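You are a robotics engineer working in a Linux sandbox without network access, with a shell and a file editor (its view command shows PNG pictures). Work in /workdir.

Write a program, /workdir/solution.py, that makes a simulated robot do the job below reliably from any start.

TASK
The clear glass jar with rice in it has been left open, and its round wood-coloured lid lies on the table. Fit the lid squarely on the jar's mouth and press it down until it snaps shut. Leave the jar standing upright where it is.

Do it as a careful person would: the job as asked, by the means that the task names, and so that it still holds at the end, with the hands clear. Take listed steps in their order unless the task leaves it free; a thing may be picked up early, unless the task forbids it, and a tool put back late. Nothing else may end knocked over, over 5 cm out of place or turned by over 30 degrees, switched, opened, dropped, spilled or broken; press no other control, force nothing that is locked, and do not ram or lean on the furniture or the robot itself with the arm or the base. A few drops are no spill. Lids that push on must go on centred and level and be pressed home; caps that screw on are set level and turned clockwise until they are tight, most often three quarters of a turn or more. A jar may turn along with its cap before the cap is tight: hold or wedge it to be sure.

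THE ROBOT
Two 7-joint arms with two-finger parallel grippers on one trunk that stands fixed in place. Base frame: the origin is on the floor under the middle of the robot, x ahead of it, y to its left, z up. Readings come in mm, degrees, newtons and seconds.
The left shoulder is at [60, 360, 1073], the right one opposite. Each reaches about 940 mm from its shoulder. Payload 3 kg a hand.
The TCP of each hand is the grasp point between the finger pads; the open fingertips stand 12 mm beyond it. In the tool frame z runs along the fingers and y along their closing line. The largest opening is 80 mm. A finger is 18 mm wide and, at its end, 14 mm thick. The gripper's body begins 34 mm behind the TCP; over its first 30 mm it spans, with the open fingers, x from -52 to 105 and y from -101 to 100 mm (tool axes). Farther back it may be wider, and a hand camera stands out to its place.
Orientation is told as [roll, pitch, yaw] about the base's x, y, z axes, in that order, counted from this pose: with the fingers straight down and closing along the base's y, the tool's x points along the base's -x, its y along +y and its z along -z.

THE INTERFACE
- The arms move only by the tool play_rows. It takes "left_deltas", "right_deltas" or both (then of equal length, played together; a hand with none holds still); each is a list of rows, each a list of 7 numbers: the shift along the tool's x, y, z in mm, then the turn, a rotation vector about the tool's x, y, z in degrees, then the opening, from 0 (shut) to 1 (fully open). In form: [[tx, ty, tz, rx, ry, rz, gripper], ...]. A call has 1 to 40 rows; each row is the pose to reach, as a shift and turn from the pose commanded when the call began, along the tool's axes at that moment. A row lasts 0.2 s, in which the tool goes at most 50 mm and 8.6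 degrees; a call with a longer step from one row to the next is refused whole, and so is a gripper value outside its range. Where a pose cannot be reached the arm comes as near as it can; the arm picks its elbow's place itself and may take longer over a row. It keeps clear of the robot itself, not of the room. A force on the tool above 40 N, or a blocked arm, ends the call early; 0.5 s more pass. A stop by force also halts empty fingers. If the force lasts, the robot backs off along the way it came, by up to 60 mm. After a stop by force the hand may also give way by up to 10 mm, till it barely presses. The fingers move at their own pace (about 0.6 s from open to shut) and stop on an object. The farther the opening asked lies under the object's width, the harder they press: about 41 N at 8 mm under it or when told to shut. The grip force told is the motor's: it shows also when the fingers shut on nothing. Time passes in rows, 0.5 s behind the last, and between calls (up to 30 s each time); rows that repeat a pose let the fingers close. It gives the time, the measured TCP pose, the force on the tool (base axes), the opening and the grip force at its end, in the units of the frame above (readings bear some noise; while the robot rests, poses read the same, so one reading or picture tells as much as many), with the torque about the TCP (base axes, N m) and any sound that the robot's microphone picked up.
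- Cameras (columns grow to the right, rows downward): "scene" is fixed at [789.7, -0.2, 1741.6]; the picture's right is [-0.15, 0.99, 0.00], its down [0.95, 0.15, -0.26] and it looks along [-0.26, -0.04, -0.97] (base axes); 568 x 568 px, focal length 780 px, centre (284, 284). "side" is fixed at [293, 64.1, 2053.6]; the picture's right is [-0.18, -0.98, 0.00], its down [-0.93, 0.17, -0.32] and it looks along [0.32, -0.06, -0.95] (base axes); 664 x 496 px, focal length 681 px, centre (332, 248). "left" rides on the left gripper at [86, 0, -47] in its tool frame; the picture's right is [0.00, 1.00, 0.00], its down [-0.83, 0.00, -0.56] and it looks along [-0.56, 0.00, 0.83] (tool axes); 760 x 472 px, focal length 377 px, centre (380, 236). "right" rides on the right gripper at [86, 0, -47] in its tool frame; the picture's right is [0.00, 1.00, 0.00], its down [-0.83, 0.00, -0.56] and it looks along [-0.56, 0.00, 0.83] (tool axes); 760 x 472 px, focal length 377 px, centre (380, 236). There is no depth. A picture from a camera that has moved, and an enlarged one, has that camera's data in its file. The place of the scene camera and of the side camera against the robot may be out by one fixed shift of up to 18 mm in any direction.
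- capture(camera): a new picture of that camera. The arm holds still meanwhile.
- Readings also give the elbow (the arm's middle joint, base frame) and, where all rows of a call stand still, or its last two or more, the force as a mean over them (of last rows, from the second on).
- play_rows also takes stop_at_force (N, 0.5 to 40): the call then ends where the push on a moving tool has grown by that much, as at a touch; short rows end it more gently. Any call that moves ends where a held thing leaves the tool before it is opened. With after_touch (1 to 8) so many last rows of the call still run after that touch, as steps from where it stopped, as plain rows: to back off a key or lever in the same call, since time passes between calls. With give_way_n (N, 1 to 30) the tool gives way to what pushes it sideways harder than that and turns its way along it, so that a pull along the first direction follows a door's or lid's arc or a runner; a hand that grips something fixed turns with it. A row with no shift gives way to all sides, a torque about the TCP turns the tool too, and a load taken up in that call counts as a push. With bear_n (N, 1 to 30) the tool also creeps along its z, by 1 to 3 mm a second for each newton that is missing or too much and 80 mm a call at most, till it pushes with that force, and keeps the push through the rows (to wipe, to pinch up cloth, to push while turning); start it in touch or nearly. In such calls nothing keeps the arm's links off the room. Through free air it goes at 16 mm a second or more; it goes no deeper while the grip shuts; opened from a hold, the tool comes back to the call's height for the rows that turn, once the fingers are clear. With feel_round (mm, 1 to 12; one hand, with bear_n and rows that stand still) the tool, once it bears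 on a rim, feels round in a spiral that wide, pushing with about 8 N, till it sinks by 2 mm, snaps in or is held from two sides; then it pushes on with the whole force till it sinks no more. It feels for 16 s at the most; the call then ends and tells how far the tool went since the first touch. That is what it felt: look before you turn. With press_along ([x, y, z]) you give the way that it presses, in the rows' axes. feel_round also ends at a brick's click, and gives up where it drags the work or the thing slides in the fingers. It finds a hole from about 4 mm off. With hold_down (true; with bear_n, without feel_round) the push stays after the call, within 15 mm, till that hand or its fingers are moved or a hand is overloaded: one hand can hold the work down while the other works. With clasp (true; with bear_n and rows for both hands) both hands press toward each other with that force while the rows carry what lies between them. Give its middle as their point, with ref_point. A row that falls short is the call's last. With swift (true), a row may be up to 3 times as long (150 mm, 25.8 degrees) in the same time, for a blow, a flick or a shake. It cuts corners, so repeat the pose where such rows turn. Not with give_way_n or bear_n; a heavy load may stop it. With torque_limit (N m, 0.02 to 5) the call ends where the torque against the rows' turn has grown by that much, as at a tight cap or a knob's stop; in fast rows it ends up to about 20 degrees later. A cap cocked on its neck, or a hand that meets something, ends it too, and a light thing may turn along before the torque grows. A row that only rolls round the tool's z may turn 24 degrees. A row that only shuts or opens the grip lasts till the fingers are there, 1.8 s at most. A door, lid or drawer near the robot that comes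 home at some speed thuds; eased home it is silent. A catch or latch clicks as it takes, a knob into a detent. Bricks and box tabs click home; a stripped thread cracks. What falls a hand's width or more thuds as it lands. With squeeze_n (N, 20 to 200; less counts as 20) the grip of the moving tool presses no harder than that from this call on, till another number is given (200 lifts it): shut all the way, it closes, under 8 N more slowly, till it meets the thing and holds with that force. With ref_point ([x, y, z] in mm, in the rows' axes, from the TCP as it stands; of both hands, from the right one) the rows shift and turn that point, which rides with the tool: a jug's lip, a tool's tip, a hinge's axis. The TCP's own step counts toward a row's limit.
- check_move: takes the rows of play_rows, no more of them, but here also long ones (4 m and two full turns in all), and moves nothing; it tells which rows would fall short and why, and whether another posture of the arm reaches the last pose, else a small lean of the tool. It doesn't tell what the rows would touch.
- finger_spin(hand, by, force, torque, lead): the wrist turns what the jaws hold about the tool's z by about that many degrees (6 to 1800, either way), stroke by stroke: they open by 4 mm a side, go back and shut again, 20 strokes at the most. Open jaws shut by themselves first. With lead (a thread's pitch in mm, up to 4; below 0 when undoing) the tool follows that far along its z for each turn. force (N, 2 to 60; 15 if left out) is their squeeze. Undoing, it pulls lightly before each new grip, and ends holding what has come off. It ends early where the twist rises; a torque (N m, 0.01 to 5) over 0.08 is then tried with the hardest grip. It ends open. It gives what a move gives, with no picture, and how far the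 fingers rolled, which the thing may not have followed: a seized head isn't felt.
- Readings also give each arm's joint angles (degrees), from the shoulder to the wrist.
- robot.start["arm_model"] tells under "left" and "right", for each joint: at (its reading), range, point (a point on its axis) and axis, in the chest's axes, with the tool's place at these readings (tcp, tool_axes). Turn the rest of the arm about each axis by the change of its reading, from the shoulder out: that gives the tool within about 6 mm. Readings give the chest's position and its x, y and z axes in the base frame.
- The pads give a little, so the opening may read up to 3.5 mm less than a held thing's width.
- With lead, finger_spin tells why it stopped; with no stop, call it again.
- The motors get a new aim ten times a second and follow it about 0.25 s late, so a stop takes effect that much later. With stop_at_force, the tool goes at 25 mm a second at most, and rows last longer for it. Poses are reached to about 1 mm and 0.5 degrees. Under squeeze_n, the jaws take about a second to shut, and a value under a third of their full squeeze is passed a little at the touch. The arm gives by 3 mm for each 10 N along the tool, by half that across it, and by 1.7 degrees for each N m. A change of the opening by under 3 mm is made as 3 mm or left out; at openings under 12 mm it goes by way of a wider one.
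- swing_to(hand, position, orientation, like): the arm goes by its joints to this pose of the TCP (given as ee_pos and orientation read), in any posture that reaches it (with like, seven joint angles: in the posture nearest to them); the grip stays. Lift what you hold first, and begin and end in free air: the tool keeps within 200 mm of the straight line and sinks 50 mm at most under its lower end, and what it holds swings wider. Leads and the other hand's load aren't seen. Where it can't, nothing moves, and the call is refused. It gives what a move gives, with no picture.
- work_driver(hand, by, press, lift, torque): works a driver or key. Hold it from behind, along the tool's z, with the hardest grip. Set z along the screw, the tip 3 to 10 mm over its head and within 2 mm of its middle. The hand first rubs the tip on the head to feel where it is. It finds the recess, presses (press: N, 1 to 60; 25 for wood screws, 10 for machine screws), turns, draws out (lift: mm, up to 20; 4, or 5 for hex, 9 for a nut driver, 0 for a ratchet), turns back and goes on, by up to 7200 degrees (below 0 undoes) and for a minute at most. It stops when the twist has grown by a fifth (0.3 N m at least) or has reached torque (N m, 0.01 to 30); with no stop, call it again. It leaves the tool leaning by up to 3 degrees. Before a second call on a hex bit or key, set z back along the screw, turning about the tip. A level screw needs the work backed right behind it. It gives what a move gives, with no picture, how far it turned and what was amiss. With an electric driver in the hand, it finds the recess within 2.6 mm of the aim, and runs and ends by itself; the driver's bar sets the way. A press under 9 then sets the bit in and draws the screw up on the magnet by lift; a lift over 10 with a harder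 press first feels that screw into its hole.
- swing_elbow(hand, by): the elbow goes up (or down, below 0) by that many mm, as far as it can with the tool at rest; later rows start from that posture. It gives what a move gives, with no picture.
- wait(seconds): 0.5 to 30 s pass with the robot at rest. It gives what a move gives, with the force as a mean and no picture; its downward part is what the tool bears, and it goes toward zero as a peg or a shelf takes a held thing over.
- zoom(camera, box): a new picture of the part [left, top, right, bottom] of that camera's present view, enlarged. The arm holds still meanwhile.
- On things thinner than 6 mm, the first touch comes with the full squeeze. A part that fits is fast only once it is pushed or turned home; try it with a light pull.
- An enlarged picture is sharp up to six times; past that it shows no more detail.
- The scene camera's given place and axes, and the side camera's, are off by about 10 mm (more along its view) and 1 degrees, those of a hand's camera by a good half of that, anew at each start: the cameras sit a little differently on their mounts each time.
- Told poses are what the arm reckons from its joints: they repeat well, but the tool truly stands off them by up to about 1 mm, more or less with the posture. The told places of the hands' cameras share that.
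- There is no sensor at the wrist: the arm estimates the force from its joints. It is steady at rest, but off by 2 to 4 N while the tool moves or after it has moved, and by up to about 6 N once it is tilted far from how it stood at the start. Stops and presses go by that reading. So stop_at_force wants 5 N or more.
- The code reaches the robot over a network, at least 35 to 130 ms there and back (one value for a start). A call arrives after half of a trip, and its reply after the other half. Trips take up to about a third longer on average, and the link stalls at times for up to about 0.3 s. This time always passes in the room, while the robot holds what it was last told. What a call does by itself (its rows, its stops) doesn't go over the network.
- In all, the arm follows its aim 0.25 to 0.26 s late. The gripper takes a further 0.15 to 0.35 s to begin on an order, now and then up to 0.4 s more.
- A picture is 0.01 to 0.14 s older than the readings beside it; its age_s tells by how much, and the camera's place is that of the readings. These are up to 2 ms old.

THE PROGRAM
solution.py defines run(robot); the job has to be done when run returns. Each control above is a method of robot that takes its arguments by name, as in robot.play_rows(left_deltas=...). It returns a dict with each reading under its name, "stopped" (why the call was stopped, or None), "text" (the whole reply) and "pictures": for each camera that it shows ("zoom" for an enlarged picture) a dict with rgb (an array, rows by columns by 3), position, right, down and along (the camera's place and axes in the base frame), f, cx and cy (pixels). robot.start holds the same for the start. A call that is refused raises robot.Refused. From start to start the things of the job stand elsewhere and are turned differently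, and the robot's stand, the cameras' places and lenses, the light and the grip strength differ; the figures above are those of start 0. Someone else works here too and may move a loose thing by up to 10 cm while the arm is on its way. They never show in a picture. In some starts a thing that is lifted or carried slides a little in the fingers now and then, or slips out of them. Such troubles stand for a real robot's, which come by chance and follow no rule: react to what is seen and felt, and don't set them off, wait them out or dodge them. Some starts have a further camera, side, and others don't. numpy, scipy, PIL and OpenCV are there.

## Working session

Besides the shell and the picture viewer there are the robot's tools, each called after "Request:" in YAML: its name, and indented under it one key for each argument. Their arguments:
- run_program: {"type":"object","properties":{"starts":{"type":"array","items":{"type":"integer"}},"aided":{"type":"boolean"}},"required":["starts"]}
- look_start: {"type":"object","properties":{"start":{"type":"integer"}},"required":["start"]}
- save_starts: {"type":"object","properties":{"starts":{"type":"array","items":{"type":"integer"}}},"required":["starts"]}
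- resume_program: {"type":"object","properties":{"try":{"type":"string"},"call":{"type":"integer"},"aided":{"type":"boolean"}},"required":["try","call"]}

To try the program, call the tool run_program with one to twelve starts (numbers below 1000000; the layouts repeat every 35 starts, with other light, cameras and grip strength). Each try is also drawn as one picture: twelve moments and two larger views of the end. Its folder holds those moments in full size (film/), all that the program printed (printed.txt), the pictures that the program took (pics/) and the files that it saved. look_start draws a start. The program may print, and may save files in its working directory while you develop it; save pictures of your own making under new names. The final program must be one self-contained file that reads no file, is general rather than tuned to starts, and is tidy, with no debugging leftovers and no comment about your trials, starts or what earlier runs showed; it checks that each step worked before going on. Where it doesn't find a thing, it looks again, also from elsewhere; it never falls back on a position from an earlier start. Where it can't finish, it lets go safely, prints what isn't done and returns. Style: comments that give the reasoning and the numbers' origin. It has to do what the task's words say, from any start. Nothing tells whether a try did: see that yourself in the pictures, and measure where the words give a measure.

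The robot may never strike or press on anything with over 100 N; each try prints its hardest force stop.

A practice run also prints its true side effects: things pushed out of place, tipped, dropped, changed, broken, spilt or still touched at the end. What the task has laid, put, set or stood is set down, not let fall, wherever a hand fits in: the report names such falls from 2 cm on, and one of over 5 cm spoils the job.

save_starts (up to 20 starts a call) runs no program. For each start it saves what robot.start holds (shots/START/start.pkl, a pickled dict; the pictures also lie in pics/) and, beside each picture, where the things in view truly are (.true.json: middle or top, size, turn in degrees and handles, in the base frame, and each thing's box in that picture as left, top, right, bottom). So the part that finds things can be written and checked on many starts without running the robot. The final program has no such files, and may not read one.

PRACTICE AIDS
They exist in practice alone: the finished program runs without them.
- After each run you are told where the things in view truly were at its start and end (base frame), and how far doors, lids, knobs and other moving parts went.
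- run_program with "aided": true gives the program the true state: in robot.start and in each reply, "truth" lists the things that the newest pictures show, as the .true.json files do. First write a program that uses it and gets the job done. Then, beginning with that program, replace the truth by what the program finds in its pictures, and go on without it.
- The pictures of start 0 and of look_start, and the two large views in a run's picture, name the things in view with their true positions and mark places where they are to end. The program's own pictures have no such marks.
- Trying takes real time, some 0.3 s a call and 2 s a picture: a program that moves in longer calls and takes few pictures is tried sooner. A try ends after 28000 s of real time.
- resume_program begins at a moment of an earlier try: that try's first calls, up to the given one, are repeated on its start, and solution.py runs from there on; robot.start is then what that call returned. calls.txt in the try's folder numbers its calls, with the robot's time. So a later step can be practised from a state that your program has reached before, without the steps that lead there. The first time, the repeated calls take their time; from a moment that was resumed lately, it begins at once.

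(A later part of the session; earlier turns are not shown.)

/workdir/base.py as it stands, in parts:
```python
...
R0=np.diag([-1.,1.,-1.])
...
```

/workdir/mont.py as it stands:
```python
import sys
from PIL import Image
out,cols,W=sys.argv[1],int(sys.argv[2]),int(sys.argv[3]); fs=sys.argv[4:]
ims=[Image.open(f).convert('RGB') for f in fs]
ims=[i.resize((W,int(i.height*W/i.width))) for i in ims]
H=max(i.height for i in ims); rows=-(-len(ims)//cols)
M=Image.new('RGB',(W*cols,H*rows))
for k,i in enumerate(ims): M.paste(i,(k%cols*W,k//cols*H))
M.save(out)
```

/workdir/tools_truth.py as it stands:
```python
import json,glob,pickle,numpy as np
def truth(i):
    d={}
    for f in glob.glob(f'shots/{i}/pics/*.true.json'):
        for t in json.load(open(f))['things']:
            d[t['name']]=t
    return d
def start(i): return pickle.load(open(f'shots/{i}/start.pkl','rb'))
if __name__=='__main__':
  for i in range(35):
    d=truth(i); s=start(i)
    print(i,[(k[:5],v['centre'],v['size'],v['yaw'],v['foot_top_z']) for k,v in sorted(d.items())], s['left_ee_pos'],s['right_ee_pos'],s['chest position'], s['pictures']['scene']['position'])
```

Request:
run_program:
  starts: [1]
  aided: true

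```text
start 1: the program ran to its end; ended at 42 s after 37 calls; force stops 0; side effects: none; picture: runs/005_start1/film.png
truly, at the start (base frame, mm): glass storage jar middle [617.0, 156.0, 882.0], turned 94.0 degrees; lid middle [700.0, -170.0, 813.0], turned -90.0 degrees
truly, at the end (base frame, mm): glass storage jar middle [615.0, 154.0, 882.0], turned 91.0 degrees; lid middle [615.0, 154.0, 967.0], turned -92.0 degrees; egg middle [899.0, 407.0, 834.0], turned -167.0 degrees
113.  -5.  56. -21.]
  34.4 left [616.2 156.4 993.4] err [-0.6 -0.2 18.6] [-0.   0.1 -0.1] F [1.0, -1.2, 0.3] T [0.22, 0.07, 0.08] gap 0.0 q [ -1.  13.  22. 115.  -6.  53. -21.]
  STOP stopped in row 7 (left hand): the force on the tool changed by as much as was asked; the commanded pose now lies on the row's line, as far along as the tool got
    [('glass', [615.0, 154.0, 882.0], 0, [800.0, 964.0]), ('lid', [615.0, 154.0, 968.0], 0, [956.0, 981.0])] {'stopped in row 7 (left hand)': "the force on the tool changed by as much as was asked; the commanded pose now lies on the row's line, as far along as the tool got"}
  35.5 left [616.3 156.4 993.3] err [0.1 0.  1.9] [-0.1 -0.1  0. ] F [0.4, -0.7, 3.7] T [0.24, 0.11, 0.08] gap 0.0 q [ -1.  13.  22. 115.  -6.  53. -21.]
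    [('glass', [615.0, 154.0, 882.0], 0, [800.0, 964.0]), ('lid', [616.0, 154.0, 968.0], 0, [955.0, 981.0])] {}
  36.5 left [616.5 156.3 993.1] err [ 0.2 -0.1  1.8] [ 0.1 -0.1  0. ] F [-0.6, -0.4, 7.5] T [0.25, 0.14, 0.08] gap 0.0 q [ -1.  13.  22. 115.  -6.  53. -21.]
    [('glass', [615.0, 154.0, 882.0], 0, [800.0, 964.0]), ('lid', [616.0, 154.0, 968.0], 0, [955.0, 981.0])] {}
  37.5 left [616.3 156.1 992.1] err [-0.2 -0.2  1. ] [0.1 0.1 0. ] F [-3.3, 0.9, 10.0] T [0.22, 0.07, 0.07] gap 0.0 q [ -1.  13.  22. 115.  -6.  53. -21.]
    [('glass', [615.0, 154.0, 882.0], 0, [800.0, 964.0]), ('lid', [615.0, 154.0, 967.0], 0, [954.0, 980.0])] {'heard': 'snap'}
  38.5 left [616.3 156.1 992.1] err [0. 0. 2.] [-0.1 -0.1 -0. ] F [-3.5, 1.0, 13.3] T [0.2, 0.1, 0.09] gap 0.0 q [ -1.  13.  22. 115.  -6.  53. -21.]
    [('glass', [615.0, 154.0, 882.0], 0, [800.0, 964.0]), ('lid', [615.0, 154.0, 967.0], 0, [954.0, 980.0])] {}
  39.4 left [616.3 156.1 992.1] err [0. 0. 2.] [0. 0. 0.] F [-4.7, 1.6, 17.2] T [0.21, 0.13, 0.08] gap 0.0 q [ -1.  13.  22. 115.  -6.  53. -21.]
    [('glass', [615.0, 154.0, 882.0], 0, [800.0, 964.0]), ('lid', [615.0, 154.0, 967.0], 0, [954.0, 980.0])] {}
  40.4 left [616.4 156.  992. ] err [ 0.1 -0.1  1.9] [0. 0. 0.] F [-5.8, 2.0, 21.0] T [0.22, 0.17, 0.08] gap 0.0 q [ -1.  13.  22. 115.  -6.  53. -21.]
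    [('glass', [615.0, 154.0, 882.0], 0, [800.0, 964.0]), ('lid', [615.0, 154.0, 967.0], 0, [954.0, 980.0])] {}
  41.9 left [ 616.7  155.9 1041.3] err [  0.3  -0.1 -10.7] [-0.1  0.1 -0. ] F [0.2, 0.2, -1.2] T [0.04, -0.06, 0.05] gap 0.0 q [ -2.  10.  23. 111.  -4.  59. -22.]
    [('glass', [615.0, 154.0, 882.0], 0, [800.0, 964.0]), ('lid', [615.0, 154.0, 967.0], 0, [954.0, 980.0])] {}
```

```bash
cd /workdir; d=$(ls -d runs/* | tail -1); sed 's/ q \[.*//' $d/printed.txt | tail -n +5; python3 mont.py pics/a.png 3 640 $(ls $d/pics/*.png | grep -v 000_ | grep -v scene| tail -9)
```

```text
  7.2 left [ 689.8 -117.   822. ] err [-0.8 -0.1 -0.7] [-0.   0.1  0.1] F [0.6, -0.9, 0.6] T [0.16, 0.12, 0.15] gap 69.9
  7.2 right [ 690.5 -223.6  822.3] err [-0.1 -0.5 -0.4] [-0.2 -0.3  0.1] F [-1.6, -0.3, -0.2] T [0.23, -0.34, 0.12] gap 69.9
squeeze
  8.3 left [ 689.9 -122.   822.6] err [0.1 0.  0.6] [ 0.  -0.1 -0.4] F [-0.3, -0.8, 0.7] T [0.14, 0.06, 0.09] gap 69.9
  8.3 right [ 690.5 -218.2  822.7] err [0.  0.4 0.4] [0. 0. 0.] F [-0.8, -0.8, -1.5] T [0.33, -0.29, -0.02] gap 69.9
    [('glass', [617.0, 156.0, 882.0], 0, [800.0, 964.0]), ('lid', [700.0, -170.0, 813.0], 0, [800.0, 825.0])] {}
  9.2 left [ 690.2 -122.9  822.8] err [0.3 1.1 0.2] [-0.  -0.   0.1] F [0.0, 2.0, 0.5] T [0.08, 0.11, 0.09] gap 70.2
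  9.2 right [ 690.1 -216.8  822.7] err [-0.4 -0.6  0. ] [ 0.  -0.  -0.1] F [-0.6, -3.0, -1.1] T [0.35, -0.15, 0.06] gap 70.2
    [('glass', [617.0, 156.0, 882.0], 0, [800.0, 964.0]), ('lid', [699.0, -170.0, 813.0], 0, [800.0, 825.0])] {}
  10.2 left [ 690.6 -123.6  822.7] err [ 0.4  1.3 -0.1] [0.1 0.  0.1] F [-0.7, 5.9, 1.2] T [0.03, 0.07, 0.14] gap 70.5
  10.2 right [ 690.4 -217.   822.8] err [ 0.3 -2.2  0.1] [-0.1  0.  -0.2] F [-0.3, -5.6, -1.3] T [0.38, -0.09, -0.01] gap 70.5
    [('glass', [617.0, 156.0, 882.0], 0, [800.0, 964.0]), ('lid', [699.0, -170.0, 813.0], 0, [800.0, 825.0])] {}
  11.2 left [ 691.2 -124.2  822.8] err [0.6 1.4 0.1] [0.1 0.  0.1] F [-0.9, 8.5, 0.7] T [-0.01, 0.07, 0.18] gap 70.7
  11.2 right [ 691.  -216.6  823.1] err [ 0.6 -1.6  0.3] [-0.1  0.  -0.1] F [-0.3, -8.2, -1.5] T [0.38, -0.09, 0.0] gap 70.7
    [('glass', [617.0, 156.0, 882.0], 0, [800.0, 964.0]), ('lid', [700.0, -170.0, 813.0], 0, [800.0, 826.0])] {}
lift
  14.2 left [ 691.2 -124.3 1001.6] err [ 0.  -0.1 -1.2] [0. 0. 0.] F [0.2, 6.0, -0.1] T [0.18, 0.04, 0.14] gap 71.0
  14.2 right [ 691.4 -216.8 1002.5] err [ 0.4 -0.2 -0.6] [0. 0. 0.] F [0.1, -5.8, -2.7] T [0.28, -0.18, -0.26] gap 71.0
    [('glass', [617.0, 156.0, 882.0], 0, [800.0, 964.0]), ('lid', [700.0, -170.0, 992.0], 1, [978.0, 1005.0])] {}
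  18.8 left [ 605.5  201.2 1000.5] err [-0.7 -0.5 -1.1] [-0.2 -0.  -0.2] F [-0.3, 4.1, 0.2] T [0.39, -0.11, 0.14] gap 71.0
  18.8 right [ 604.7  109.  1005.3] err [-1.7 -0.2  2.8] [ 0.1 -0.1 -0.1] F [1.0, -5.6, -1.0] T [0.33, -0.28, -0.02] gap 71.0
    [('glass', [617.0, 156.0, 882.0], 0, [800.0, 964.0]), ('lid', [614.0, 155.0, 993.0], 4, [976.0, 1009.0])] {}
  20.2 left [605.5 201.7 988.6] err [0.  0.5 0.1] [ 0.1  0.  -0.1] F [-2.2, 3.7, 1.6] T [0.4, -0.18, 0.26] gap 71.0
  20.2 right [605.  109.7 992.7] err [ 0.3  0.7 -0.6] [0.1 0.1 0.1] F [-0.2, -4.9, -0.5] T [0.12, -0.08, -0.13] gap 71.0
    [('glass', [617.0, 156.0, 882.0], 0, [800.0, 964.0]), ('lid', [614.0, 156.0, 980.0], 3, [965.0, 996.0])] {}
  21.4 left [605.9 201.6 985.6] err [ 0.4 -0.1  0. ] [-0.   0.1  0.1] F [-1.4, 4.6, -0.1] T [0.35, -0.09, 0.14] gap 71.0
  21.4 right [605.3 109.5 990.4] err [ 0.3 -0.2  0.7] [-0.  -0.  -0.1] F [0.3, -6.3, 0.1] T [0.29, -0.15, -0.05] gap 71.0
    [('glass', [617.0, 156.0, 882.0], 0, [800.0, 964.0]), ('lid', [614.0, 156.0, 978.0], 3, [962.0, 994.0])] {}
  22.6 left [605.7 201.7 982.7] err [-0.2  0.1  0.1] [-0.   0.   0.1] F [0.8, 4.3, 1.4] T [0.23, -0.01, 0.2] gap 71.0
  22.6 right [605.2 109.7 987.9] err [-0.1  0.2  0.5] [-0.  -0.1  0.2] F [0.1, -5.6, 1.2] T [0.32, -0.42, -0.02] gap 71.0
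    [('glass', [617.0, 156.0, 882.0], 0, [800.0, 964.0]), ('lid', [614.0, 156.0, 976.0], 4, [959.0, 993.0])] {}
  23.8 left [605.8 201.8 980.2] err [0.1 0.1 0.5] [ 0.  -0.  -0.1] F [-0.5, 3.2, 1.6] T [0.22, -0.12, 0.25] gap 71.0
  23.8 right [605.2 109.7 985.3] err [0.  0.  0.4] [0. 0. 0.] F [1.0, -4.7, 1.4] T [0.14, -0.28, -0.2] gap 71.3
    [('glass', [617.0, 156.0, 882.0], 0, [800.0, 964.0]), ('lid', [614.0, 156.0, 974.0], 5, [956.0, 993.0])] {}
  25.0 left [606.2 201.8 977.5] err [0.4 0.  0.3] [ 0.  -0.1 -0.1] F [0.1, 3.4, 0.6] T [0.19, -0.09, 0.17] gap 71.0
  25.0 right [605.2 109.6 982.5] err [ 0.  -0.1  0.2] [ 0.  -0.  -0.1] F [1.0, -4.9, 1.2] T [0.07, -0.28, -0.37] gap 71.3
    [('glass', [616.0, 156.0, 882.0], 0, [800.0, 965.0]), ('lid', [614.0, 156.0, 973.0], 6, [952.0, 993.0])] {}
release
  26.2 left [605.8 206.7 976.9] err [ -0.4 -20.1  -0.6] [-0.1 -0.  -0.1] F [0.5, -1.6, 0.0] T [0.24, -0.05, 0.2] gap 69.9
  26.2 right [603.1 104.9 980.5] err [-2.1 20.3 -2. ] [0.  0.1 0.4] F [-0.9, 0.6, -0.8] T [0.23, -0.17, -0.02] gap 69.9
  STOP stopped in row 3 (right hand): the held thing left the tool; the commanded pose is now the measured one
    [('glass', [615.0, 154.0, 882.0], 0, [800.0, 964.0]), ('lid', [613.0, 156.0, 968.0], 0, [956.0, 981.0])] {'stopped in row 3 (right hand)': 'the held thing left the tool; the commanded pose is now the measured one'}
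  28.6 left [606.  286.4 977.3] err [ 0.2 -0.3  0.4] [0. 0. 0.] F [-0.1, 0.8, 0.3] T [0.07, -0.05, 0.16] gap 69.9
  28.6 right [603.1  24.8 980.5] err [ 0.  -0.1  0. ] [ 0.1 -0.   0. ] F [0.2, 0.0, -1.7] T [0.29, 0.1, -0.06] gap 69.9
    [('glass', [615.0, 154.0, 882.0], 0, [800.0, 964.0]), ('lid', [613.0, 156.0, 968.0], 0, [956.0, 981.0])] {}
  30.4 left [ 605.9  286.8 1056.8] err [-0.1  0.4 -0.5] [0.1 0.  0.1] F [-0.7, 0.5, 0.7] T [0.05, -0.09, 0.15] gap 0.0
    [('glass', [615.0, 154.0, 882.0], 0, [800.0, 964.0]), ('lid', [613.0, 156.0, 968.0], 0, [956.0, 981.0])] {}
  32.4 left [ 616.8  156.6 1014.8] err [-0.2  0.6  0.8] [-0.1 -0.2  0.1] F [0.0, 0.7, 0.1] T [-0.08, -0.07, -0.08] gap 0.0
  34.4 left [616.2 156.4 993.4] err [-0.6 -0.2 18.6] [-0.   0.1 -0.1] F [1.0, -1.2, 0.3] T [0.22, 0.07, 0.08] gap 0.0
  STOP stopped in row 7 (left hand): the force on the tool changed by as much as was asked; the commanded pose now lies on the row's line, as far along as the tool got
    [('glass', [615.0, 154.0, 882.0], 0, [800.0, 964.0]), ('lid', [615.0, 154.0, 968.0], 0, [956.0, 981.0])] {'stopped in row 7 (left hand)': "the force on the tool changed by as much as was asked; the commanded pose now lies on the row's line, as far along as the tool got"}
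  35.5 left [616.3 156.4 993.3] err [0.1 0.  1.9] [-0.1 -0.1  0. ] F [0.4, -0.7, 3.7] T [0.24, 0.11, 0.08] gap 0.0
    [('glass', [615.0, 154.0, 882.0], 0, [800.0, 964.0]), ('lid', [616.0, 154.0, 968.0], 0, [955.0, 981.0])] {}
  36.5 left [616.5 156.3 993.1] err [ 0.2 -0.1  1.8] [ 0.1 -0.1  0. ] F [-0.6, -0.4, 7.5] T [0.25, 0.14, 0.08] gap 0.0
    [('glass', [615.0, 154.0, 882.0], 0, [800.0, 964.0]), ('lid', [616.0, 154.0, 968.0], 0, [955.0, 981.0])] {}
  37.5 left [616.3 156.1 992.1] err [-0.2 -0.2  1. ] [0.1 0.1 0. ] F [-3.3, 0.9, 10.0] T [0.22, 0.07, 0.07] gap 0.0
    [('glass', [615.0, 154.0, 882.0], 0, [800.0, 964.0]), ('lid', [615.0, 154.0, 967.0], 0, [954.0, 980.0])] {'heard': 'snap'}
  38.5 left [616.3 156.1 992.1] err [0. 0. 2.] [-0.1 -0.1 -0. ] F [-3.5, 1.0, 13.3] T [0.2, 0.1, 0.09] gap 0.0
    [('glass', [615.0, 154.0, 882.0], 0, [800.0, 964.0]), ('lid', [615.0, 154.0, 967.0], 0, [954.0, 980.0])] {}
  39.4 left [616.3 156.1 992.1] err [0. 0. 2.] [0. 0. 0.] F [-4.7, 1.6, 17.2] T [0.21, 0.13, 0.08] gap 0.0
    [('glass', [615.0, 154.0, 882.0], 0, [800.0, 964.0]), ('lid', [615.0, 154.0, 967.0], 0, [954.0, 980.0])] {}
  40.4 left [616.4 156.  992. ] err [ 0.1 -0.1  1.9] [0. 0. 0.] F [-5.8, 2.0, 21.0] T [0.22, 0.17, 0.08] gap 0.0
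    [('glass', [615.0, 154.0, 882.0], 0, [800.0, 964.0]), ('lid', [615.0, 154.0, 967.0], 0, [954.0, 980.0])] {}
  41.9 left [ 616.7  155.9 1041.3] err [  0.3  -0.1 -10.7] [-0.1  0.1 -0. ] F [0.2, 0.2, -1.2] T [0.04, -0.06, 0.05] gap 0.0
    [('glass', [615.0, 154.0, 882.0], 0, [800.0, 964.0]), ('lid', [615.0, 154.0, 967.0], 0, [954.0, 980.0])] {}
```

View /workdir/pics/a.png

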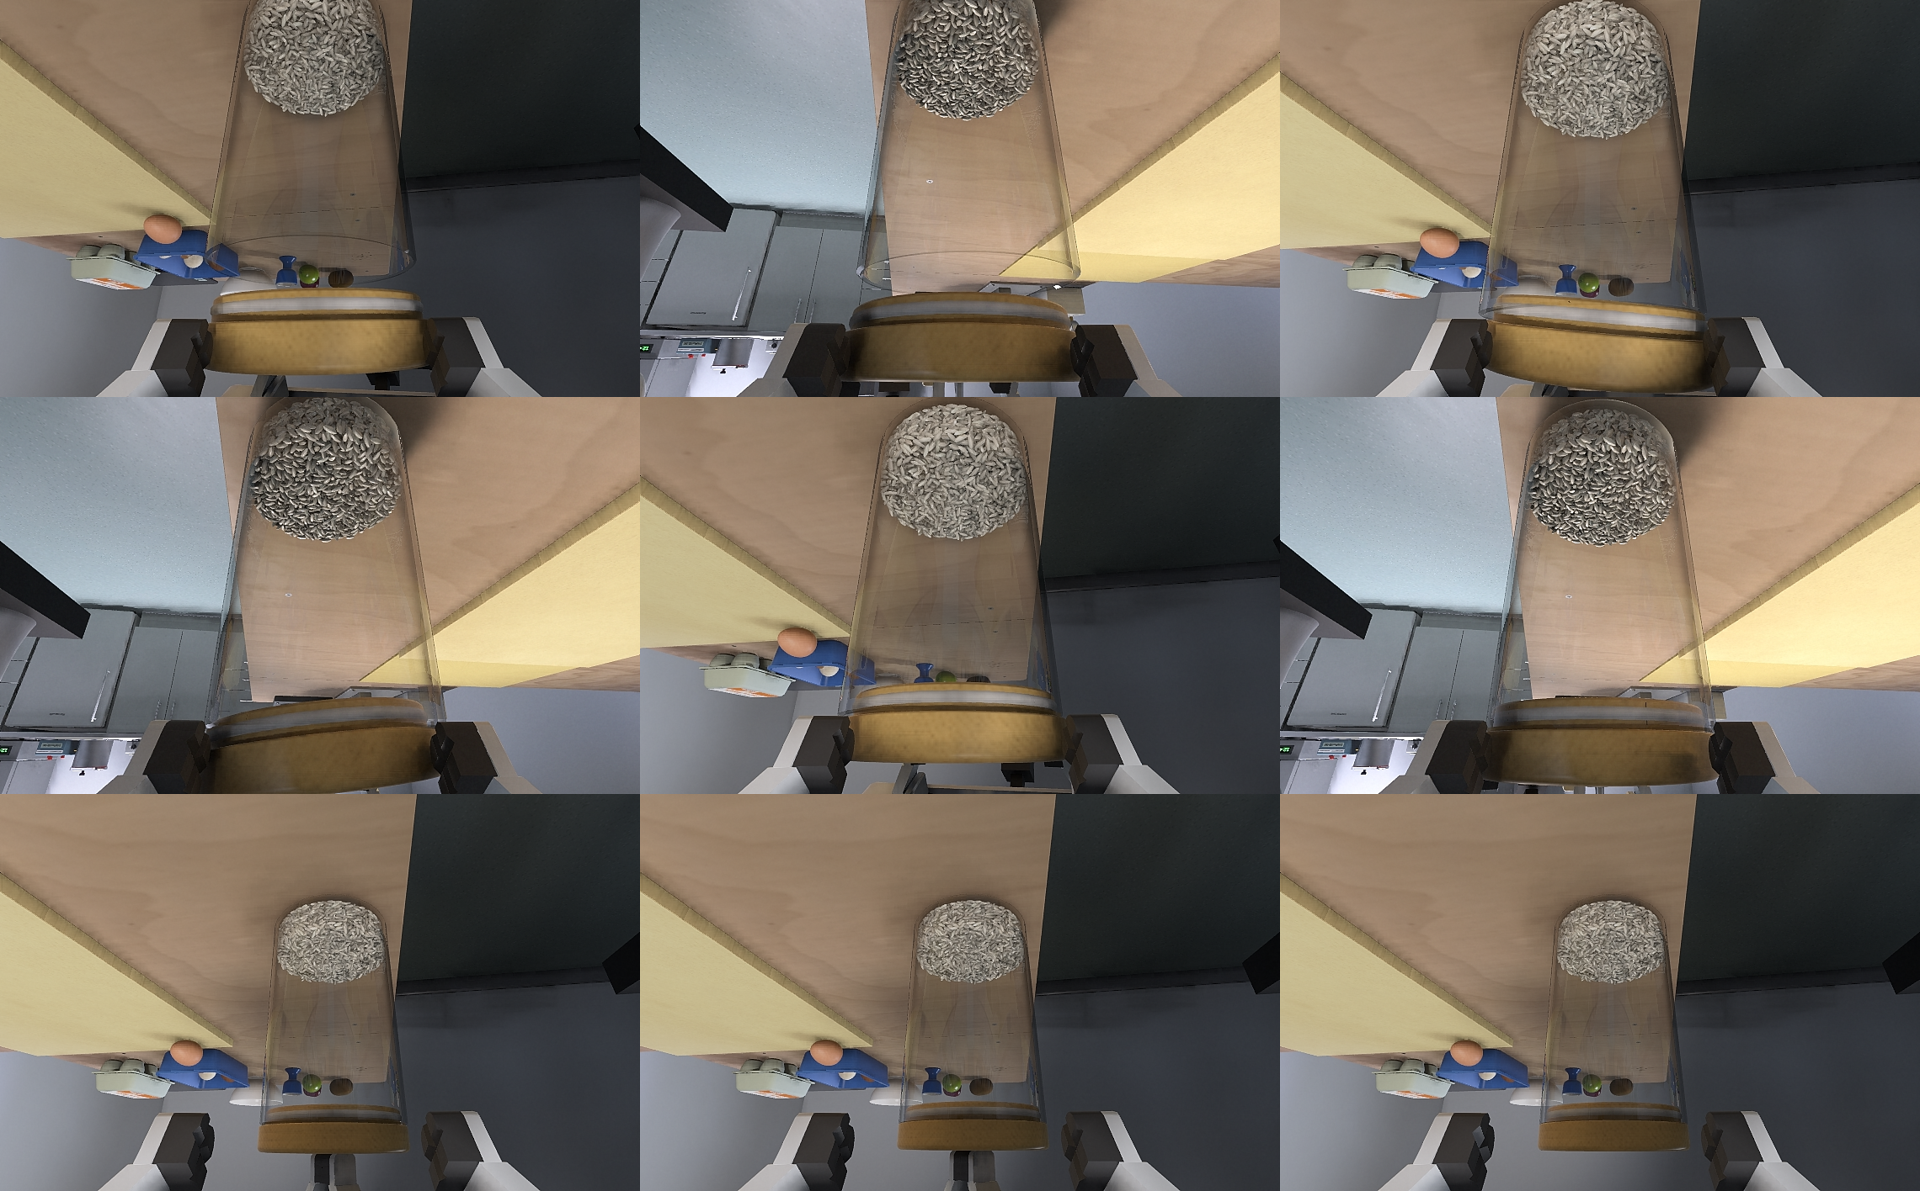

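```bash
cd /workdir; cat > motion.py <<'E'
import numpy as np, pickle
from scipy.spatial.transform import Rotation as Rot
UP=np.array([0,0,1.]); HANDS=('left','right'); R0=np.diag([-1.,1.,-1.])
SH={'left':np.array([60,360,1073.]),'right':np.array([60,-360,1073.])}
def rmat(o): return Rot.from_euler('xyz',o,degrees=True).as_matrix()@R0
def heading(az): return np.array([np.cos(np.radians(az)),np.sin(np.radians(az)),0])
def toolR(az,tilt):
    t=np.radians(tilt); h=heading(az)
    z=h*np.sin(t)-UP*np.cos(t); x=-h*np.cos(t)-UP*np.sin(t)
    return np.column_stack([x,np.cross(z,x),z])
def wrist(h,p,R):
    z=R[:,2]; p7=p-207*z; v=SH[h]-p7; v=v-(v@z)*z
    return p7+88*v/np.linalg.norm(v)
def stretch(poses): return max(np.linalg.norm(wrist(h,*v)-SH[h]) for h,v in poses.items())
CORNER=np.array([-7.5,0,9.5])
def clasp(c,psi,tilt,rad,sep=160):
    out={}
    for h,s in(('left',-1),('right',1)):
        az=psi+s*sep/2; R=toolR(az,tilt)
        out[h]=(np.array(c)-rad*heading(az)-R@CORNER,R)
    return out
BALLS=np.array([[0,47,0,16],[0,-47,0,16],[0,75,-60,36],[0,-75,-60,36],[0,75,-90,36],[0,-75,-90,36],[0,25,-70,40],[0,-25,-70,40],[-38,0,-62,28],[93,0,-63,25],[0,0,-125,55],[0,0,-170,60],[0,0,-210,60]],float)
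def clearance(poses,jar):
    # jar: rim centre
    best=1e9
    for h,(p,R) in poses.items():
        w=wrist(h,p,R); d=SH[h]-w; d/=np.linalg.norm(d)
        c=np.vstack([p+BALLS[:,:3]@R.T,w,w+90*d,w+180*d]); r=np.r_[BALLS[:,3],75,70,60]
        rad=np.maximum(np.linalg.norm(c[:,:2]-jar[:2],axis=1)-50,0); up=np.maximum(c[:,2]-jar[2],0)
        best=min(best,(np.hypot(rad,up)-r).min())
    return best
def tr(r): return [(t['name'][:3],*t['centre'],t['tilt']) for t in r.get('truth',[]) if t['name'] in('lid','glass storage jar')]
def extra(r): return {k:v for k,v in r.items() if not k.startswith(('left_','right_','chest','left j','right j')) and k not in('text','truth','pictures','clock','stopped')}
class Arms:
    def __init__(s,robot):
        s.robot=robot; s.last=robot.start; s.cmd={h:s.pose(h) for h in HANDS}; s.gap={h:80. for h in HANDS}
    def pose(s,h): return np.array(s.last[h+'_ee_pos']),rmat(s.last[h+'_orientation'])
    def rows(s,path):
        return {h+'_deltas':[[*map(float,s.cmd[h][1].T@(w[h][0]-s.cmd[h][0])),*map(float,Rot.from_matrix(s.cmd[h][1].T@w[h][1]).as_rotvec(degrees=True)),s.gap[h]/80] for w in path] for h in path[0]}
    def play(s,path,tag='',**kw):
        for i in range(0,len(path),40):
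            part=path[i:i+40]
            s.last=s.robot.play_rows(**s.rows(part),**kw)
            s.cmd.update(part[-1])
            print(f"{s.last['clock']:5.1f} {tag:8s}",*[f"{h[0]} e{np.round(s.pose(h)[0]-s.cmd[h][0],1).tolist()} F{s.last[h+'_wrist_force']} g{s.last[h+'_finger_gap']}/{s.last[h+'_grip_force']}".replace(', ',',') for h in part[0]],str(tr(s.last)).replace('.0','').replace(' ',''),extra(s.last) or '')
            if s.last['stopped']:
                for h in part[0]: s.cmd[h]=s.pose(h)
                return False
        return True
    def move(s,goals,tag='',step=35,ang=7,nmin=1,**kw):
        n=nmin; d={}
        for h,(p,R) in goals.items():
            p0,Ra=s.cmd[h]; d[h]=(np.array(p)-p0,Rot.from_matrix(Ra.T@R).as_rotvec())
            n=max(n,int(np.ceil(np.linalg.norm(d[h][0])/step)),int(np.ceil(np.degrees(np.linalg.norm(d[h][1]))/ang)))
        return s.play([{h:(s.cmd[h][0]+t*k/n,s.cmd[h][1]@Rot.from_rotvec(rv*k/n).as_matrix()) for h,(t,rv) in d.items()} for k in range(1,n+1)],tag,**kw)
    def carry(s,a,b,tag='',step=15,**kw):
        a=np.array(a,float);b=np.array(b,float); d=b-a
        n=int(np.ceil(max(np.linalg.norm(d[:3])/step,abs(d[3])/2.5,abs(d[4])/2.5,abs(d[5])/step,1)*1.3))+1
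        u=np.arange(1,n+1)/n; u=u-np.sin(2*np.pi*u)/(2*np.pi)*0.6
        return s.play([clasp(q[:3],*q[3:]) for q in a+u[:,None]*d],tag,**kw)
def plan_pick(lid,jar,margin=0):
    best=None
    for psi in range(-30,46,3):
        P=clasp(lid,psi,30,45)
        st=max(stretch(P),stretch(clasp(lid,psi,30,22)),stretch(clasp(lid+20*UP,psi,30,22)))
        if st>690-margin: continue
        cl=clearance(P,jar)
        if cl<20+margin: continue
        cost=max(st,640)-min(cl,60)+0.3*abs(psi)
        if best is None or cost<best[0]: best=(cost,psi,st,cl)
    return best
def plan_place(c):
    best=None
    for tilt in range(30,66,5):
        for psi in range(-45,46,3):
            st=stretch(clasp(c,psi,tilt,22))
            cost=max(st,660)+0.1*abs(psi)+0.5*tilt
            if best is None or cost<best[0]: best=(cost,psi,tilt,st)
    return best
def hook(lid,az,tilt=25,back=0):
    R=toolR(az,tilt); return (lid+(40+back)*heading(az)+8*UP,R)
def plan_pull(lid,jar):
    for dist in range(30,260,20):
        opts=[]
        for az in range(-120,121,10):
            end=lid-dist*heading(az)
            if end[0]<630 or end[0]>800: continue
            pk=plan_pick(end,jar,12)
            if not pk: continue
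            for h in HANDS:
                P={h:hook(lid,az,back=15)}
                if stretch(P)<700 and clearance(P,jar)>10: opts.append((pk[0]+.01*stretch(P),h,az,dist))
        if opts: return min(opts)
E
cat > t1.py <<'E'
from motion import *
from tools_truth import *
for i in range(35):
    d=truth(i); j=np.array([*d['glass storage jar']['centre'][:2],964]); l=np.array([*d.get('lid',{'centre':[750,-170,813]})['centre'][:2],817.])
    pk=plan_pick(l,j)
    print(i,l[:2],j[:2],pk and np.round(pk[1:]),None if pk else plan_pull(l,j)[1:],np.round(plan_place(j+40*UP)[1:]))
E
time python3 t1.py
```

```text
0 [ 750. -170.] [724. 122.] [ 30. 670.  71.] None [  0.  30. 651.]
1 [ 700. -170.] [617. 156.] [ 33. 630.  64.] None [  0.  30. 580.]
2 [ 800. -120.] [731. 198.] None ('right', -10, 30) [-21.  35. 659.]
3 [ 750. -120.] [650.  51.] None ('right', 50, 90) [  0.  30. 553.]
4 [ 800. -120.] [841. 161.] None ('right', -10, 30) [-12.  65. 702.]
5 [700. -70.] [604. 103.] None ('right', 60, 90) [  0.  30. 539.]
6 [ 700. -120.] [689. 140.] [ 27. 608.  48.] None [  0.  30. 630.]
7 [ 700. -170.] [708.  62.] [ 39. 636.  29.] None [  0.  30. 610.]
8 [ 800. -120.] [705.  51.] None ('right', 40, 110) [  0.  30. 602.]
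9 [ 750. -170.] [687.   0.] None ('right', 50, 90) [  0.  30. 567.]
10 [ 750. -170.] [795.  19.] None ('right', 20, 30) [ -3.  35. 661.]
11 [700. -70.] [651. 180.] [ 36. 641.  43.] None [  0.  30. 621.]
12 [ 800. -170.] [769.  10.] None ('right', 20, 90) [  0.  30. 646.]
13 [ 700. -170.] [625.  58.] None ('right', 40, 30) [  0.  30. 535.]
14 [ 700. -170.] [705. 161.] [ 15. 640.  87.] None [  0.  30. 654.]
15 [750. -70.] [766. 146.] None ('right', 70, 30) [-21.  35. 659.]
16 [ 750. -170.] [801.  33.] [ 36. 677.  20.] None [ -3.  40. 661.]
17 [750. -70.] [782. 149.] [ 36. 689.  22.] None [-15.  45. 661.]
18 [ 700. -120.] [654. 173.] [ 30. 616.  60.] None [  0.  30. 619.]
19 [ 750. -120.] [797. 100.] [ 30. 666.  23.] None [ -9.  45. 662.]
20 [ 700. -170.] [735. -13.] None ('right', 40, 50) [  0.  30. 615.]
21 [ 800. -120.] [734. 213.] None ('right', -10, 30) [-21.  40. 659.]
22 [ 750. -120.] [647. 111.] None ('right', 20, 50) [  0.  30. 580.]
23 [750. -70.] [694. 214.] [ 18. 642.  32.] None [-12.  30. 660.]
24 [ 750. -120.] [758.  50.] None ('right', 50, 50) [  0.  30. 650.]
25 [ 700. -170.] [648.  72.] [ 42. 643.  36.] None [  0.  30. 561.]
26 [ 750. -120.] [784.  59.] None ('right', 20, 30) [ -9.  30. 661.]
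27 [700. -70.] [689. 164.] [ 24. 608.  23.] None [  0.  30. 643.]
28 [ 700. -120.] [713.  41.] None ('right', 50, 70) [  0.  30. 606.]
29 [ 700. -120.] [728. 149.] [ 18. 609.  59.] None [ -6.  30. 658.]
30 [ 750. -120.] [663.  96.] None ('right', 40, 50) [  0.  30. 586.]
31 [ 750. -170.] [722. 222.] [ 30. 670. 147.] None [-33.  35. 660.]
32 [ 750. -170.] [806.  30.] [ 36. 677.  22.] None [ -3.  45. 657.]
33 [ 750. -170.] [795. 128.] [ 30. 670.  94.] None [-12.  50. 660.]
34 [ 700. -120.] [738.  37.] None ('right', 40, 50) [  0.  30. 627.]
real	0m8.371s
user	0m8.424s
sys	0m0.063s
```

```bash
cd /workdir; cat > aided.py <<'E'
def truth(robot,a,cams=('scene',)):
    for c in cams: r=robot.capture(camera=c)
    d={t['name']:t for t in r['truth']}
    a.T=getattr(a,'T',{}); a.T.update(d)
    if 'lid' not in a.T: print('no lid',[t['name'] for t in r['truth']]); raise SystemExit
    l=np.array(a.T['lid']['centre'])+[0,0,4]; j=np.array([*a.T['glass storage jar']['centre'][:2],964.])
    return l,j
def run(robot):
    a=Arms(robot); a.T={t['name']:t for t in robot.start['truth']}
    if 'lid' not in a.T: return
    print(tr(robot.start))
    for attempt in range(6):
        lid,jar=truth(robot,a)
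        pk=plan_pick(lid,jar)
        if not pk:
            _,h,az,dist=plan_pull(lid,jar); print('pull',h,az,dist)
            a.gap[h]=60
            p,R=hook(lid,az,back=25)
            o='left' if h=='right' else 'right'
            a.move({h:(np.r_[p[:2]-60*heading(az)[:2],1040],R),o:(np.array([520,260 if o=='left' else -260,1150.]),R0)},'over')
            a.move({h:(p+30*UP,R)},'down')
            l2,j2=truth(robot,a,(h,))
            if np.linalg.norm(l2-lid)<3 and np.linalg.norm(j2-jar)<5:
                a.move({h:(p,R)},'down',step=10)
                a.move({h:(p-(dist+17)*heading(az),R)},'pull',step=10)
                a.move({h:(a.cmd[h][0]+8*heading(az),R)},'off',step=10)
            a.move({h:(np.r_[a.cmd[h][0][:2],1040],R)},'up')
            continue
        psi=pk[1]; print('pick',pk)
        a.gap={h:76 for h in HANDS}
        a.move(clasp(lid+200*UP,psi,30,50),'over')
        l2,j2=truth(robot,a,('right',))
        if np.linalg.norm(l2-lid)>3 or np.linalg.norm(j2-jar)>5: continue
        a.move(clasp(lid+35*UP,psi,30,45),'down')
        l2,j2=truth(robot,a,('right',))
        if np.linalg.norm(l2-lid)>3 or np.linalg.norm(j2-jar)>5:
            a.move(clasp(lid+200*UP,psi,30,50),'up'); continue
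        a.move(clasp(lid,psi,30,42),'down',step=10)
        a.move(clasp(lid,psi,30,23),'squeeze',step=3)
        a.gap={h:71 for h in HANDS}
        a.move(clasp(lid,psi,30,23),'pinch',nmin=3)
        a.carry([*lid,psi,30,23],[*(lid+15*UP),psi,30,23],'lift',step=5)
        top=np.r_[lid[:2],1000]
        ok=a.carry([*(lid+15*UP),psi,30,23],[*top,psi,30,23],'lift')
        q=[*top,psi,30,23]
        for k in range(3):
            if not ok: break
            _,jar=truth(robot,a,('right',))
            _,psi2,t2,st=plan_place(jar+36*UP)
            q2=[*(jar+36*UP),psi2,t2,23]
            if np.allclose(q,q2): break
            print('place',psi2,t2,st)
            ok=a.carry(q,q2,'carry'); q=q2
        if ok:
            l2,jar=truth(robot,a,('right','left'))
            q2=[*(np.array(q[:3])+jar+9.5*UP-l2),*q[3:]]
            ok=a.carry(q,q2,'lower',step=4); q=q2
            truth(robot,a,('right',))
        if not ok:
            print('LOST'); robot.wait(seconds=2); truth(robot,a,('right','left','scene')); print(a.T['lid'])
            a.gap={h:80 for h in HANDS}
            a.move({h:(a.cmd[h][0]+[0,40 if h=='left' else -40,1100-a.cmd[h][0][2]],a.cmd[h][1]) for h in HANDS},'away')
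            continue
        a.move(clasp(q[:3],psi2,t2,33),'relax',step=3)
        a.gap={h:80 for h in HANDS}
        for k in range(3):
            if a.move(clasp(q[:3],psi2,t2,50),'open',step=3): break
        a.move(clasp(np.array(q[:3])+50*UP,psi2,t2,110),'away')
        h='left' if jar[1]>-20 else 'right'
        a.gap[h]=0
        d=jar-SH[h]; az=np.degrees(np.arctan2(d[1],d[0]))
        for t in range(0,40,5):
            R=toolR(az,t)
            if stretch({h:(jar+60*UP,R)})<690: break
        o='left' if h=='right' else 'right'
        a.move({o:clasp(jar+50*UP,0,30,190)[o]},'away')
        a.move({h:(jar+50*UP,R)},'over')
        a.move({h:(jar+15*UP,R)},'press',step=3)
        a.move({h:(jar+80*UP,R)},'up')
        return
E
cat motion.py aided.py > solution.py; cat > last.sh <<'E'
# usage: last.sh N  -> dirs of last N runs
ls -d runs/* | sort -t/ -k2 -n | tail -${1:-1}
E
```

```text
(no output)
```

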